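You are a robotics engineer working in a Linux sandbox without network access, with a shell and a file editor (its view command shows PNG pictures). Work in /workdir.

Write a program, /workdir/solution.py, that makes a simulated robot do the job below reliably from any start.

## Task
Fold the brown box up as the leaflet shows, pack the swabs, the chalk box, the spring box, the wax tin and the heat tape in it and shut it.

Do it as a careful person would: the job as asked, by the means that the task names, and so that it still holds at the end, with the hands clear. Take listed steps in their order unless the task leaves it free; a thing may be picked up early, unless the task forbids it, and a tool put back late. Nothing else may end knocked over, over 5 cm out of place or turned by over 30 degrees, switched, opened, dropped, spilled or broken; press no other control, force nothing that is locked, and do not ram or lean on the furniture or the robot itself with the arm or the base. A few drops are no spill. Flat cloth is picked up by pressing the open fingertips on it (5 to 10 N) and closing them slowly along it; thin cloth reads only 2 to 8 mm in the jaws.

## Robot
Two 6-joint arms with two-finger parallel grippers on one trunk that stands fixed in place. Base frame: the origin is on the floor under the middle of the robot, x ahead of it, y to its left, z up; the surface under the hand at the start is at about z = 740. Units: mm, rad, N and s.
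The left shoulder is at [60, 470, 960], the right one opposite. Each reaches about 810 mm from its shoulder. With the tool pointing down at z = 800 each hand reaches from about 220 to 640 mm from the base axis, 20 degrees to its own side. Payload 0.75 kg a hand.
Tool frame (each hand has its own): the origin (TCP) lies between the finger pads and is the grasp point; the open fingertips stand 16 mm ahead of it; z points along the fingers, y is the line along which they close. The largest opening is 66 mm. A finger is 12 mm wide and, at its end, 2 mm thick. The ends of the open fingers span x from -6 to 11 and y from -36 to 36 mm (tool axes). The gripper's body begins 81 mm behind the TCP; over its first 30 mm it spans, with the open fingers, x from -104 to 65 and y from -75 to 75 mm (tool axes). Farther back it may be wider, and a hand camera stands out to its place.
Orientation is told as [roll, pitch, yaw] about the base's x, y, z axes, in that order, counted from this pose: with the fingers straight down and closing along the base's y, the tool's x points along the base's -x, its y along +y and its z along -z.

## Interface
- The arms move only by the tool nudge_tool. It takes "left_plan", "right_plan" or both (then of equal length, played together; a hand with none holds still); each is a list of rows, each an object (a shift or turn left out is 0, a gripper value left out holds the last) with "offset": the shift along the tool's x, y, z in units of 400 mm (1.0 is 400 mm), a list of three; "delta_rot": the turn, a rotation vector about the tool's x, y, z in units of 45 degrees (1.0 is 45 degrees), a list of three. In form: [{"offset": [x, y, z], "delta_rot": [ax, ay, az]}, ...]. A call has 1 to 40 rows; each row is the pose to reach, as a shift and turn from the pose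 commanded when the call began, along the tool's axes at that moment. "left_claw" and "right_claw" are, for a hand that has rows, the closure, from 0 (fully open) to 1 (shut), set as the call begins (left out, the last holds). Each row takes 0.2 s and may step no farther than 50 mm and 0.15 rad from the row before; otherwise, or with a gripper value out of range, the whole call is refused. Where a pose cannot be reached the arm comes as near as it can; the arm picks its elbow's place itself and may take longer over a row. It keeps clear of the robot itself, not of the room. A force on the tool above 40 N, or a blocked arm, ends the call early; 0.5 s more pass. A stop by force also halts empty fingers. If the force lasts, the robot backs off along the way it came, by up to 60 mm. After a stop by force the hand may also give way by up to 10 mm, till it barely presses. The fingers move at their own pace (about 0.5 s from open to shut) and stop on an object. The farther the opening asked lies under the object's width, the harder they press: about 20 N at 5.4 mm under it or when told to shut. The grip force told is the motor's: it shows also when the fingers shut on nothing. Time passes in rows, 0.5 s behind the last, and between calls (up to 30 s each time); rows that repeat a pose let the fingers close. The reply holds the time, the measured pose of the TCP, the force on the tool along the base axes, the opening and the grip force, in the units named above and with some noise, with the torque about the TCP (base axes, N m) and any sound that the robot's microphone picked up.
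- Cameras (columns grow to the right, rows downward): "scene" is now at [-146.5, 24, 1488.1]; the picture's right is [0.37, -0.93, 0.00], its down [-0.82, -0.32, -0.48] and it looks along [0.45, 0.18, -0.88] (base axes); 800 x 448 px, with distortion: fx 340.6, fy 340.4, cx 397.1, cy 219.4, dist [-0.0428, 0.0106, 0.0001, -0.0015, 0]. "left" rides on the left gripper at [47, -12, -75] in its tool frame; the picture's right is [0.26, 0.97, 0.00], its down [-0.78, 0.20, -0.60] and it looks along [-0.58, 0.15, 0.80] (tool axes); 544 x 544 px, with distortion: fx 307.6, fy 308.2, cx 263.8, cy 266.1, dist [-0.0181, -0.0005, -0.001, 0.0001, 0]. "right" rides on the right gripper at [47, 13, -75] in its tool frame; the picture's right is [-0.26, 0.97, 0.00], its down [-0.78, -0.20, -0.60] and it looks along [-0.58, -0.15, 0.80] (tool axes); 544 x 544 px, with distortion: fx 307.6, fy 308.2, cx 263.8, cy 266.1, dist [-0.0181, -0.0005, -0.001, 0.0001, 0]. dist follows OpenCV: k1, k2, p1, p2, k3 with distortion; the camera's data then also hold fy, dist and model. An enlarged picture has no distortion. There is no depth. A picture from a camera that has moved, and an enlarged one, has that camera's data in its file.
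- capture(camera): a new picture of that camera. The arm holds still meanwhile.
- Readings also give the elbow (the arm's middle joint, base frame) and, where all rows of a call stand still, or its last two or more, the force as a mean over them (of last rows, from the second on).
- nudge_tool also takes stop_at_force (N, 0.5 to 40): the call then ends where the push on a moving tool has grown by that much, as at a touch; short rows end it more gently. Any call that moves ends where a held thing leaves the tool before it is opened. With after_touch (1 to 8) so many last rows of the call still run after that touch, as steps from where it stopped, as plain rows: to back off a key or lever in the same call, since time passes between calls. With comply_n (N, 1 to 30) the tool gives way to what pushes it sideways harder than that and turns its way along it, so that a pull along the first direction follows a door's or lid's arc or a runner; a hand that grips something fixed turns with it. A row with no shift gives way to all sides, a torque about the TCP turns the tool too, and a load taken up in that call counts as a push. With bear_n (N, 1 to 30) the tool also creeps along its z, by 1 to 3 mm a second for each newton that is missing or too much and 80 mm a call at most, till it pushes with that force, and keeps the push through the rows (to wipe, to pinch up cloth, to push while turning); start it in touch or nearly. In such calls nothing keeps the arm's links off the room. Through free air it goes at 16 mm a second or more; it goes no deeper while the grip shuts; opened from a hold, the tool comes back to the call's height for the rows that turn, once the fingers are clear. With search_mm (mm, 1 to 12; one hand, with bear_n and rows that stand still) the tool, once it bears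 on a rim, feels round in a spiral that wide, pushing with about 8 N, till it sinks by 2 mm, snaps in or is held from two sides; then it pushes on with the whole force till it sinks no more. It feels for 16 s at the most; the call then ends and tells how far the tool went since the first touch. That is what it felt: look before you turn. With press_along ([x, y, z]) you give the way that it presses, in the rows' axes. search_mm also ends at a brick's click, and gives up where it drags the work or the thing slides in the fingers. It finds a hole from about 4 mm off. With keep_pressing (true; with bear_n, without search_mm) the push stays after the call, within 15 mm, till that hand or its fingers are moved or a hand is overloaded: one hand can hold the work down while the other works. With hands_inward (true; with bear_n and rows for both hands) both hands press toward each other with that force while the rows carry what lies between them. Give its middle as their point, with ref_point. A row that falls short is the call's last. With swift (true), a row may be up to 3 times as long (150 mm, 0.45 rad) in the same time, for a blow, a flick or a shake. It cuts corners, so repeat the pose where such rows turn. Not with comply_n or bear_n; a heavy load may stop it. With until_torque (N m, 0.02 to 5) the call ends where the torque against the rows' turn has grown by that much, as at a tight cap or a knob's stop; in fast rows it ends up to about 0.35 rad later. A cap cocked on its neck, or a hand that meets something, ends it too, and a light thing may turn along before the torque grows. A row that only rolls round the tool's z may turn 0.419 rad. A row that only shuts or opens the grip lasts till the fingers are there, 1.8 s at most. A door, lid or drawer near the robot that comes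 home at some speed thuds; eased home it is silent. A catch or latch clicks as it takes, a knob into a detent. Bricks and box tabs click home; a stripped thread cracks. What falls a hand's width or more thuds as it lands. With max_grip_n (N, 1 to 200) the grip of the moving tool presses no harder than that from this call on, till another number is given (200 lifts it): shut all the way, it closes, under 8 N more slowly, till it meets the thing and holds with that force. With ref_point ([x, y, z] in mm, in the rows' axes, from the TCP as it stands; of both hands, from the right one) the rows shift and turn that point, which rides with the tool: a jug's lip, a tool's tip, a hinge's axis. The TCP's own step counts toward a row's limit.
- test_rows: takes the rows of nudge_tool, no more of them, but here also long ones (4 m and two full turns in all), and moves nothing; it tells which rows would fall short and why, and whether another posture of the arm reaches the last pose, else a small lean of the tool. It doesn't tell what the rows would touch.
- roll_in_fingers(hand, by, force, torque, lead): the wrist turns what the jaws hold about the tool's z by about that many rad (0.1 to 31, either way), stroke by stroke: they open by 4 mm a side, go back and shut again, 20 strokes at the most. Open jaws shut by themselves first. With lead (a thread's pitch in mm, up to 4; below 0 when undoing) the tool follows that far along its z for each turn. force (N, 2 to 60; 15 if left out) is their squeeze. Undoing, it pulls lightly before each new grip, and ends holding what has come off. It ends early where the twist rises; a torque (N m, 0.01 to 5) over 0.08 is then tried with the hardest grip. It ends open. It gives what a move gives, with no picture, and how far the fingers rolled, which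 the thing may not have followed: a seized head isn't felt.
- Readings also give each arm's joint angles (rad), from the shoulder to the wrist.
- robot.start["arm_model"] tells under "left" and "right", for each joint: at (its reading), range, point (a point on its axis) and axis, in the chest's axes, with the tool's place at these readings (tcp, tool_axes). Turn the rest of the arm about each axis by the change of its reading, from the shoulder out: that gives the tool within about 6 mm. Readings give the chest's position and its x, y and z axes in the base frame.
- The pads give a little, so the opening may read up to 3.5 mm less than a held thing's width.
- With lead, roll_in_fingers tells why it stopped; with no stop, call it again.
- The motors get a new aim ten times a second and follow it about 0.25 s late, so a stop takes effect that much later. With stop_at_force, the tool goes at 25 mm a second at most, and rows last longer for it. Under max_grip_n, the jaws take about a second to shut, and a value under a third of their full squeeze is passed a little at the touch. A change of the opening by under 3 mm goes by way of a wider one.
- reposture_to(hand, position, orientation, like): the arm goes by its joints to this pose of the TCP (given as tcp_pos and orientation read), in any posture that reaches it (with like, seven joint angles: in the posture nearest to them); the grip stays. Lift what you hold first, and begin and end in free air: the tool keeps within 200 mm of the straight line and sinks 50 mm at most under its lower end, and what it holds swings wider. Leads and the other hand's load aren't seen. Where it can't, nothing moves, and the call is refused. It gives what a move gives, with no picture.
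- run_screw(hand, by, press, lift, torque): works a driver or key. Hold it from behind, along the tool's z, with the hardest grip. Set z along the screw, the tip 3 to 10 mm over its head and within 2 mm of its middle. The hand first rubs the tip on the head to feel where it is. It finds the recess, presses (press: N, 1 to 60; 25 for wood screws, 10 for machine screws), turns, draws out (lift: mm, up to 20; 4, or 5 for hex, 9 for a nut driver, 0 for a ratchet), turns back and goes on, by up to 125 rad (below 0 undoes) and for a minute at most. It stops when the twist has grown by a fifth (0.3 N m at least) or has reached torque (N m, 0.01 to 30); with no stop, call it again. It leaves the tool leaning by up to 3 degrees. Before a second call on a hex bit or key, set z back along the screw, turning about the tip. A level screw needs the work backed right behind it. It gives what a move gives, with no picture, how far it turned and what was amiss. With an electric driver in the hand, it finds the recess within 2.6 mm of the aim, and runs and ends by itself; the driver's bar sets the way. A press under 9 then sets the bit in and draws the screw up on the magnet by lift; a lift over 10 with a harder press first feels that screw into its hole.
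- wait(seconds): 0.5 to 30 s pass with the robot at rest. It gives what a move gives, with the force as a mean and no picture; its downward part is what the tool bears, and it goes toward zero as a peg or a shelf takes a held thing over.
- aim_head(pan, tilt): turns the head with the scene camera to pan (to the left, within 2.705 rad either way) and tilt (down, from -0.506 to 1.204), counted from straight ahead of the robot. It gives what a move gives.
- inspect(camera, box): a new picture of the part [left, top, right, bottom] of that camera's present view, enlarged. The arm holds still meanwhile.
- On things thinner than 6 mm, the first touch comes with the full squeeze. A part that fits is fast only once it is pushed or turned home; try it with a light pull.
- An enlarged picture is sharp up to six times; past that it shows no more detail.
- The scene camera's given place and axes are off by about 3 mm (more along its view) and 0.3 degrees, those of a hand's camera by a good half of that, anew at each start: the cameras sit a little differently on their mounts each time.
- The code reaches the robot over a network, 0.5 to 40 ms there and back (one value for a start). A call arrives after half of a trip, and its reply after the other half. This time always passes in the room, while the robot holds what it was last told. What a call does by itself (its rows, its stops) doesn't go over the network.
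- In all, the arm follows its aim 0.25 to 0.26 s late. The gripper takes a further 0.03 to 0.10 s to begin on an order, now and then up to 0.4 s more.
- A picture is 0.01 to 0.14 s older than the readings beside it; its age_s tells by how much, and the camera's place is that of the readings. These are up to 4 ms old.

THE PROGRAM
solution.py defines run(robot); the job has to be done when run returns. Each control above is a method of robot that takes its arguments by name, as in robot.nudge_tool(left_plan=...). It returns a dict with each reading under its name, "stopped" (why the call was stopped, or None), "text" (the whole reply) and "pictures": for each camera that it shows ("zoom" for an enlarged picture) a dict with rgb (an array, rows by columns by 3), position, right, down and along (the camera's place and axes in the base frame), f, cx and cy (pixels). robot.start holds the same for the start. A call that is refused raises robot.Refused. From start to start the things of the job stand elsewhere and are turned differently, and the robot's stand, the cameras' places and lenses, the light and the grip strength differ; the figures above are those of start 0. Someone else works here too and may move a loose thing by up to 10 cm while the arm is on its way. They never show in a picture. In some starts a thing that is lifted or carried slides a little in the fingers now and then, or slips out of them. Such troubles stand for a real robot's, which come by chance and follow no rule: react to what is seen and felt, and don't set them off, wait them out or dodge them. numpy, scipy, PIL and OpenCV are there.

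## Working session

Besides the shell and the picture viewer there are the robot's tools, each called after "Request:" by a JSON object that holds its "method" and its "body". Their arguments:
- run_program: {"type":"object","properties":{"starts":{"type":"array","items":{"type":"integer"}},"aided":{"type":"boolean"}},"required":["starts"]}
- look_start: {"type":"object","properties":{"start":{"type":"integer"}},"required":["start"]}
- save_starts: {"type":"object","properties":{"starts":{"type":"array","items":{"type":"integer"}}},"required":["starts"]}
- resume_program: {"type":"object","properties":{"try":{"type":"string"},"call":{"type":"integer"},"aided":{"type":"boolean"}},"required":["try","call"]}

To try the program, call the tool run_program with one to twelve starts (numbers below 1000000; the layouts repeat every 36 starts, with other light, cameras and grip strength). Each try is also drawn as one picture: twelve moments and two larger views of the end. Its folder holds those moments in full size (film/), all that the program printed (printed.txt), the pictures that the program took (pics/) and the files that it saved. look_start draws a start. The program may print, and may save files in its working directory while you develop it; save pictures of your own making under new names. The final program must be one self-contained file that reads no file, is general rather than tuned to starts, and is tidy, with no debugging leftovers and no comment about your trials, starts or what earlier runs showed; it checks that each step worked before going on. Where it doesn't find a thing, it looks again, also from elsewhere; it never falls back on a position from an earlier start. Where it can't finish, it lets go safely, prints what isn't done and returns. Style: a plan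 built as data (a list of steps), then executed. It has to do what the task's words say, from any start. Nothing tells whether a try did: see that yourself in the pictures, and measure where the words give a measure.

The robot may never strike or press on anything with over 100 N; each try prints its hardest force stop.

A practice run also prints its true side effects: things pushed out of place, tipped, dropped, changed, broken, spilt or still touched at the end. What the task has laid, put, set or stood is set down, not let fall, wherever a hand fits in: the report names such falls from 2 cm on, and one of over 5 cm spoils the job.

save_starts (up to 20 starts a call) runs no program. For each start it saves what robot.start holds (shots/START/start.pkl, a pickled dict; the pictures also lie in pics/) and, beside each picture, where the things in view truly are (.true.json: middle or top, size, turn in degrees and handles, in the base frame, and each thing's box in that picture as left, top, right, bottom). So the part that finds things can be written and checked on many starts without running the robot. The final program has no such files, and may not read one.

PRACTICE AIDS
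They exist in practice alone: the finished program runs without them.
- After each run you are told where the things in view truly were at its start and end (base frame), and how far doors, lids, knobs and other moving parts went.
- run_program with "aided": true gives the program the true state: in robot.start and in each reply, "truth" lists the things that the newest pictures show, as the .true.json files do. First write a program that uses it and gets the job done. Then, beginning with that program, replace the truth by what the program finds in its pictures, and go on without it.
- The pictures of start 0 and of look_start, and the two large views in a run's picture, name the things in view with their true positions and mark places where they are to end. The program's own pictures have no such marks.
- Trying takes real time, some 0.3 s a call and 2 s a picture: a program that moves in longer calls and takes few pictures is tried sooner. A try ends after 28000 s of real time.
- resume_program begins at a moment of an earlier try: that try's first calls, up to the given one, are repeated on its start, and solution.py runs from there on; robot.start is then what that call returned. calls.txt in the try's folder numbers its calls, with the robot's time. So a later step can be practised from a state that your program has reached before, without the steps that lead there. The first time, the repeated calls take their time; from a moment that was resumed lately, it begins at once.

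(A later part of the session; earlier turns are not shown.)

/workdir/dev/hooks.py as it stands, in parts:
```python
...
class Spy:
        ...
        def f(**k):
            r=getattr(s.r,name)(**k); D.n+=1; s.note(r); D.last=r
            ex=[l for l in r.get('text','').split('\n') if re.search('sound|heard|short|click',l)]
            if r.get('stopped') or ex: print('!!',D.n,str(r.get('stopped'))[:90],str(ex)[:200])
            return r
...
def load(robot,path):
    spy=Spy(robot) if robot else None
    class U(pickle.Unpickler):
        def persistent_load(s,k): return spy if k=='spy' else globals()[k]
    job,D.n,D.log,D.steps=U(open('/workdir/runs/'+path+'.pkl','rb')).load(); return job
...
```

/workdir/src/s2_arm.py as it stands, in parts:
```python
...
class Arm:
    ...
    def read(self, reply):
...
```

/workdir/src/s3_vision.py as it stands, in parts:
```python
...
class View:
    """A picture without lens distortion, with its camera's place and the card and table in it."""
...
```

View /tmp/a.jpg

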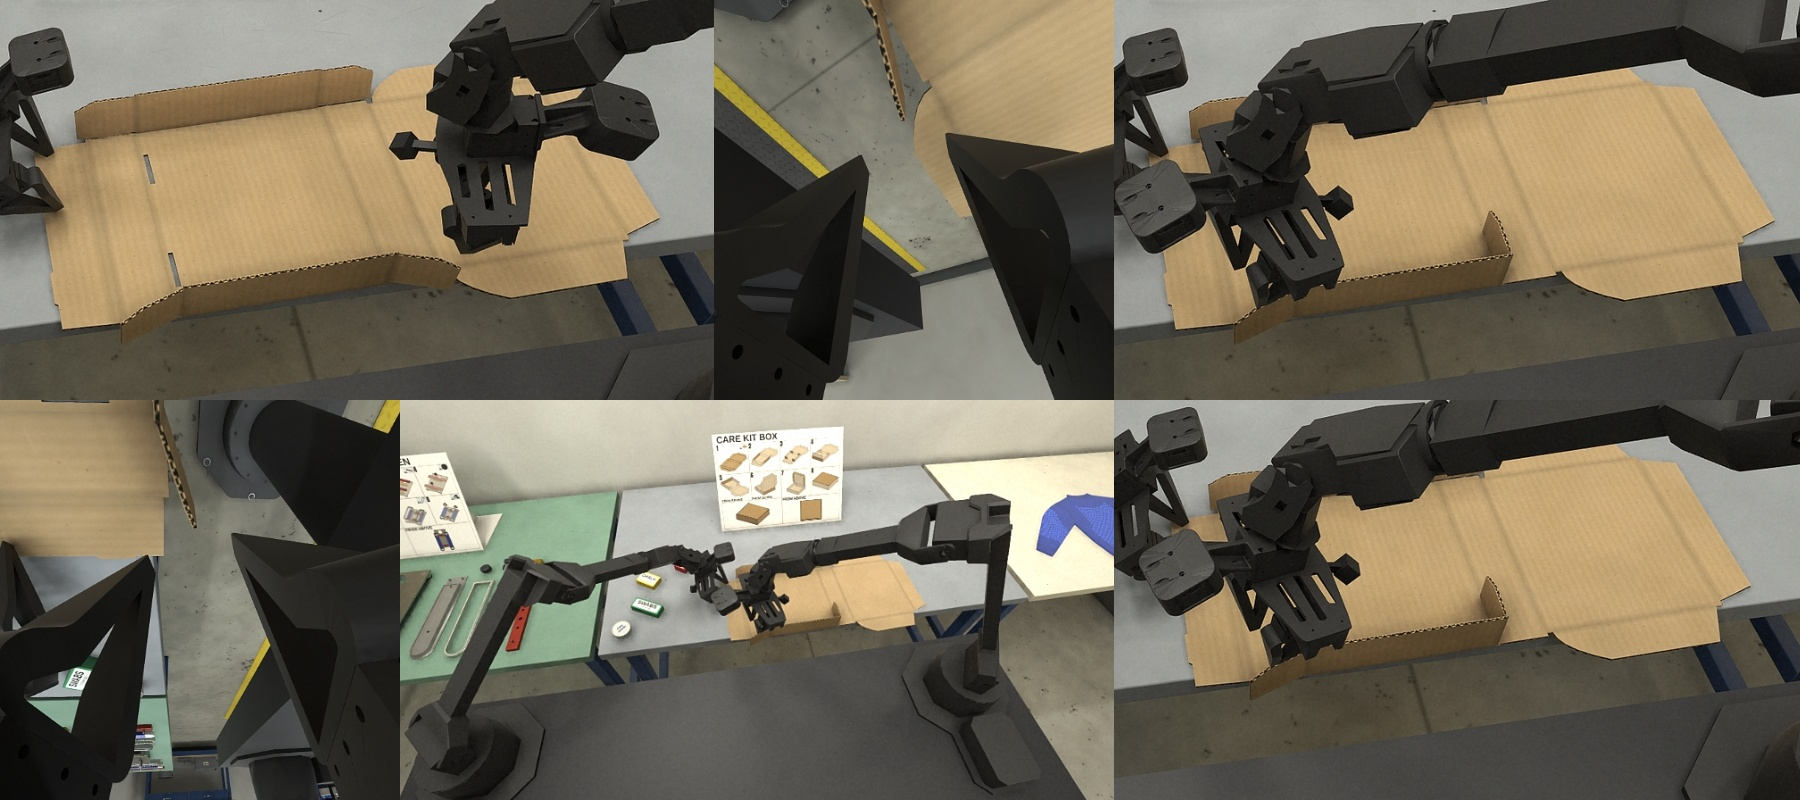

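```bash
cd /workdir && cat dev/dry.py | head -80; cat runs/072_start22/pics/270_zoom.json
```

```text
"""Kinematic dry run: catches Python errors and unreachable poses. Vision is stubbed."""
import sys,os,json,pickle,numpy as np,io,contextlib
os.makedirs('/tmp/dry',exist_ok=True); os.chdir('/tmp/dry')
G={'__name__':'sol'}; exec(compile(open('/workdir/solution.py').read(),'/workdir/solution.py','exec'),G); G['DRY']=True
st=int(sys.argv[1]); S=pickle.load(open(f'/workdir/shots/{st}/start.pkl','rb')); S['truth']=json.load(open(f'/workdir/shots/{st}/pics/000_scene.true.json'))['things']
def _b(*r): return np.stack(np.meshgrid(*[np.linspace(a,b,2+int(abs(b-a)/10)) for a,b in r]),-1).reshape(-1,3)
HULL0=np.vstack([_b((-27,27),(-27,27),(-45,-75)),_b((-33,22),(-75,75),(-80,-108)),_b((-110,-35),(-25,25),(-92,-135)),_b((40,65),(-25,25),(-70,-92)),_b((-35,35),(-35,35),(-108,-230))])
from scipy.spatial import cKDTree
def call(s,name,**k):
    r=dict(S); r["pictures"]=dict(S["pictures"],zoom=S["pictures"]["scene"]); HH=[]; f=sys._getframe(1); w=[]
    while f: w.append(f'{f.f_code.co_name}+{f.f_lineno-f.f_code.co_firstlineno}'); f=f.f_back
    G['D'].t+=.8+.2*len(k.get('left_plan',k.get('right_plan',[])))+k.get('seconds',0)
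    for a in s.arms:
        a.q=a.goal.copy(); a.force=-a.push
        if a.name+'_claw' in k: a.width=66*(1-k[a.name+'_claw']) or (HELD[0] if any(x.startswith('take') for x in w) else 0)
        p,R=G['forward'](a.name,a.q+a.offsets); H=p+HULL0@R.T; HH.append(H)
        if H[:,2].min()<744: print('DRY table',w[3:6],a.name,H[:,2].min(),file=sys.stderr)
        if ((H[:,0]-.3*(H[:,2]-740))*(H[:,1]<110)).max()>615: print('DRY leaflet',w[3:6],(H[:,0]-.3*(H[:,2]-740)).max(),file=sys.stderr)
        if ((H[:,0]<188)&(H[:,2]<843)).any(): print('DRY plate',w[3:6],a.name,file=sys.stderr)
    d=cKDTree(HH[0]).query(HH[1])[0].min()
    if d<20: print('DRY hands',w[3:6],d,file=sys.stderr)
    return r
G['Rig'].call=call; G['Arm'].regain_aim=lambda a:None
G['fit_outline']=lambda v,m,s,r:(np.zeros(len(s)),np.zeros(len(s)))
G['Job']._fitted=lambda s,*a:s.box; G['View'].votes=lambda *a:np.array([300,0]); G['fingertip_error']=lambda *a:0; _ck=G['check']; G['check']=lambda h,c:_ck(h,c) if 'no way' in c or 'no room' in c else None
TT={t['name']:t for t in S['truth']}
def find(t,v,a):
    if t.pose is None: t.pose=np.r_[TT[t.name]['centre'][:2],TT[t.name]['yaw']] if t.name in TT else np.array([640.,230,0])
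    return True
G['Thing'].find=find
_pc=G['plan_carry']
def pc(job,t,*a):
    r=_pc(job,t,*a); HELD[0]=t.width; print('PLAN',t.name,t.pose,r and (r[0].name,r[1],np.round(r[3]))); return r
G['plan_carry']=pc; HELD=[0]
b=[t for t in S['truth'] if t['name']=='brown box'][0]
G['search_box']=lambda *a:(1,np.r_[b['centre'][:2],(b['yaw']+360)%360-180])
class Rb: start=S; Refused=RuntimeError
with contextlib.redirect_stdout(sys.stdout if len(sys.argv)>2 else io.StringIO()): G['run'](Rb)
print('dry ok',int(G['D'].t),'s',len(G['D'].views),'views')
{"position": [-133.7, -11.1, 1498.6], "right": [-0.1497, -0.9887, 0.0], "down": [-0.786, 0.119, -0.6067], "along": [0.5999, -0.0908, -0.7949], "f": 1121.3, "cx": 149.6, "cy": 215.9, "age_s": 0.094}
```

```bash
cd /workdir && cat > dev/ld.py <<'E'
"""from ld import * : the solution's names plus picture loaders"""
import sys,os,json,glob,pickle
os.makedirs('/tmp/dry',exist_ok=True)
_src=''.join(open(f).read() for f in sorted(glob.glob('/workdir/src/s*.py')))+open('/workdir/dev/hooks.py').read()
DRY=True
exec(compile(_src,'/tmp/dry/sol.py','exec'),globals()); open('/tmp/dry/sol.py','w').write(_src)
print=builtins.print
def pic(f):
    p=json.load(open(f[:-4]+'.json')); p['rgb']=cv2.imread(f)[...,::-1]; return p
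def view(f): return View(pic(f),'scene' if 'scene' in f or 'zoom' in f else 'left' if 'left' in f else 'right')
def sheet(ims,path='/tmp/a.jpg',h=300,W=1800):
    ims=[cv2.resize(np.clip(i,0,255).astype(np.uint8),None,fx=min(h/i.shape[0],W/i.shape[1]),fy=min(h/i.shape[0],W/i.shape[1]),interpolation=cv2.INTER_AREA) for i in ims]
    rows=[np.zeros((h,W,3),np.uint8)]; x=0
    for i in ims:
        if x+i.shape[1]>W: rows.append(rows[0]*0); x=0
        rows[-1][:min(h,i.shape[0]),x:x+i.shape[1]]=i[:h]; x+=i.shape[1]
    cv2.imwrite(path,np.vstack(rows)[...,::-1])
def masks(v):
    im=v.rgb*0.6; im[v.card]+=(90,0,0); im[v.table]+=(0,0,90)
    im=np.ascontiguousarray(np.clip(im,0,255).astype(np.uint8))
    for p in v.edges: cv2.circle(im,tuple(np.round(p).astype(int).tolist()),1,(0,255,0),-1)
    return im
E
cat > /tmp/t.py <<'E'
import sys; sys.path.insert(0,'/workdir/dev')
from ld import *
R='/workdir/runs/072_start22/pics/'
V=[view(R+f) for f in('270_zoom.png','271_right.png','260_right.png')]
sheet([masks(v) for v in V],h=400)
v=V[0]; print(v.rgb.shape,v.level)
for n,(x,y) in dict(floor=(300,350),floor2=(500,330),card=(550,170),shade=(330,300),table=(250,40),plate=(400,420),edge=(20,345)).items():
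    print(n,[round(float(l[y,x]),2) for l in(v.warm,v.green,v.light)])
v=V[1]
for n,(x,y) in dict(floor=(300,160),floor2=(280,300),card=(100,100),table=(210,480)).items():
    print(n,[round(float(l[y,x]),2) for l in(v.warm,v.green,v.light)])
E
python3 /tmp/t.py
```

```text
(448, 800, 3) 0.2329601
floor [0.23, 0.05, 0.42]
floor2 [0.17, 0.04, 0.44]
card [0.47, 0.06, 1.05]
shade [0.47, 0.06, 0.82]
table [0.07, 0.0, 0.46]
plate [0.06, 0.01, 0.45]
edge [0.0, -0.0, 1.0]
floor [0.01, -0.0, 1.1]
floor2 [-0.0, -0.0, 1.16]
card [0.31, 0.02, 1.44]
table [-0.17, 0.11, 1.32]
```

View /tmp/a.jpg

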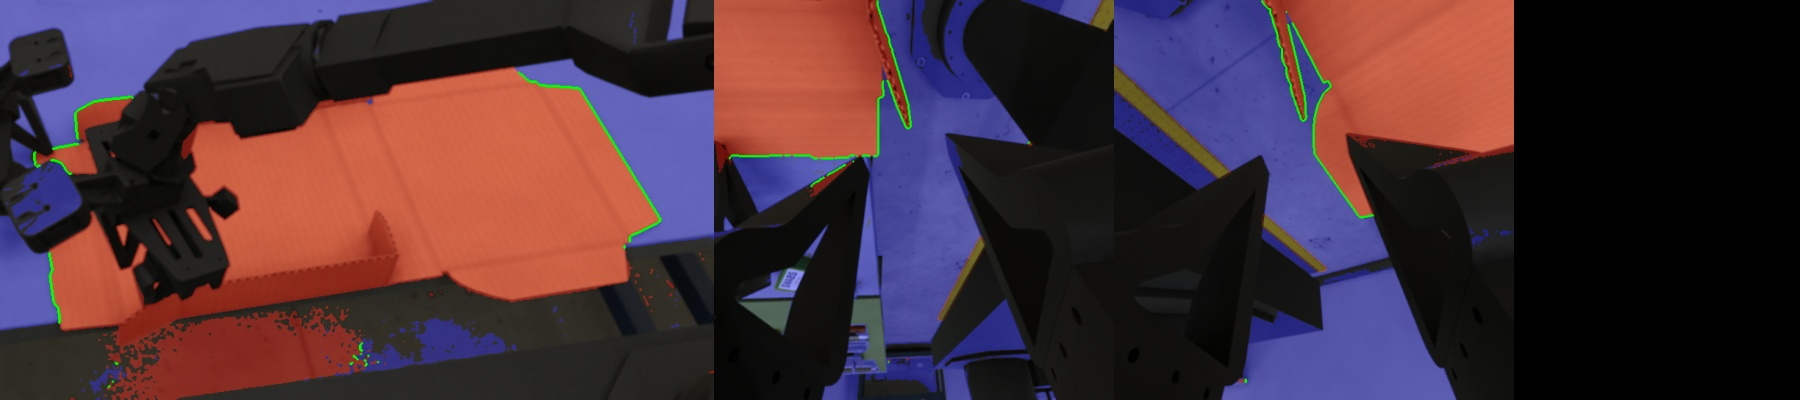

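```bash
cd /workdir && for s in 072_start23 072_start6 071_start23; do echo == $s; grep -E 'fold_ear\+(14|17)|square_up\+(11|13)' runs/$s/log.txt runs/$s/printed.txt 2>/dev/null | sed -E 's/.*txt://' | awk '{printf "%s %s ", $1,$3; for(i=1;i<=NF;i++) if($i~/=/) printf "%s ",$i; print ""}' | tr '\n' ';'; echo; done; grep -h "CHECKPOINT" runs/072_start23/log.txt
```

```text
== 072_start23
188 square_up+11 nS=145 nF=-16 nB=-16 ;190 square_up+13 nS=89 ;200 fold_ear+14 nB=154 ;202 fold_ear+17 nB=88 ;210 fold_ear+14 nF=155 ;212 fold_ear+17 nF=88 ;228 square_up+11 fS=140 fF=-5 fB=-5 ;230 square_up+13 fS=88 fF=-14 fB=-15 ;237 square_up+11 fS=146 fF=-20 fB=-20 ;239 square_up+13 fS=93 fF=-33 fB=-33 ;248 fold_ear+14 fS=87 fB=150 ;250 fold_ear+17 fB=88 ;259 fold_ear+14 fS=86 fF=149 ;261 fold_ear+17 fS=88 FW=-2 fF=88 ;
== 072_start6
194 square_up+11 nS=145 nF=-17 nB=-17 ;196 square_up+13 nS=89 ;206 fold_ear+14 nB=154 ;208 fold_ear+17 nB=88 ;216 fold_ear+14 FW=-2 nF=154 ;218 fold_ear+17 nF=88 ;232 square_up+11 fS=140 fF=-5 fB=-5 ;234 square_up+13 fS=88 fF=-14 fB=-14 ;243 fold_ear+14 fS=86 fB=151 ;245 fold_ear+17 fS=89 fB=88 ;253 fold_ear+14 fS=87 fF=149 ;255 fold_ear+17 fF=87 ;
== 071_start23
175 square_up+11 nS=144 nF=-15 nB=-15 ;177 square_up+13 nS=88 ;187 fold_ear+14 nB=155 ;189 fold_ear+17 nS=90 nB=88 ;197 fold_ear+14 nF=155 ;199 fold_ear+17 nF=89 ;216 square_up+11 fS=140 fF=-4 fB=-4 ;218 square_up+13 fS=87 fF=-12 fB=-12 ;225 square_up+11 fS=145 fF=-17 fB=-17 ;227 square_up+13 fS=92 fF=-29 fB=-29 ;238 fold_ear+14 fS=87 fB=151 ;240 fold_ear+17 fS=88 fB=88 ;248 fold_ear+14 fS=86 fF=148 ;250 fold_ear+17 fS=89 FW=-2 IW=2 fF=88 ;
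CHECKPOINT c1 7 8 B437,-215,741,8 t0 
CHECKPOINT c2 46 69 B437,-215,741,8 t0 
CHECKPOINT c3 79 125 B437,-215,741,8 t0 
CHECKPOINT c4 88 137 B405,-212,741,10 t0 
CHECKPOINT c5 128 206 B419,-216,742,0 t0 fS=80
CHECKPOINT c6 172 271 B422,-215,742,0 t0 nS=81 fS=80
CHECKPOINT c7 215 348 B419,-211,742,1 t0 nS=89 fS=80 nF=87 nB=87
CHECKPOINT c8 264 435 B417,-210,742,1 t0 nS=89 fS=88 nF=87 fF=84 fB=84
CHECKPOINT fail 298 483 B387,-200,741,1 t0 nS=89 fS=88 WT=6 IW=8 fF=84 nB=86 fB=84
```

```bash
cd /workdir && cat > /tmp/t.py <<'E'
import sys; sys.path.insert(0,'/workdir/dev')
from ld import *
ims=[]
for r in('072_start22','072_start23','072_start6','071_start23'):
    fs=sorted(glob.glob(f'/workdir/runs/{r}/pics/*_zoom.png'))
    for f in (fs[-2],fs[-7]):
        v=view(f); k=2*int(v.f/230)+1
        L=v.light; top=cv2.morphologyEx(L,cv2.MORPH_CLOSE,cv2.getStructuringElement(cv2.MORPH_ELLIPSE,(k,k)))
        fl=(1-L/top)*(cv2.blur(v.card.astype(np.float32),(k,k))>0.4)
        ims+=[v.rgb,np.dstack([fl*900]*3)]
sheet(ims,h=250)
E
python3 /tmp/t.py
```

```text
(no output)
```

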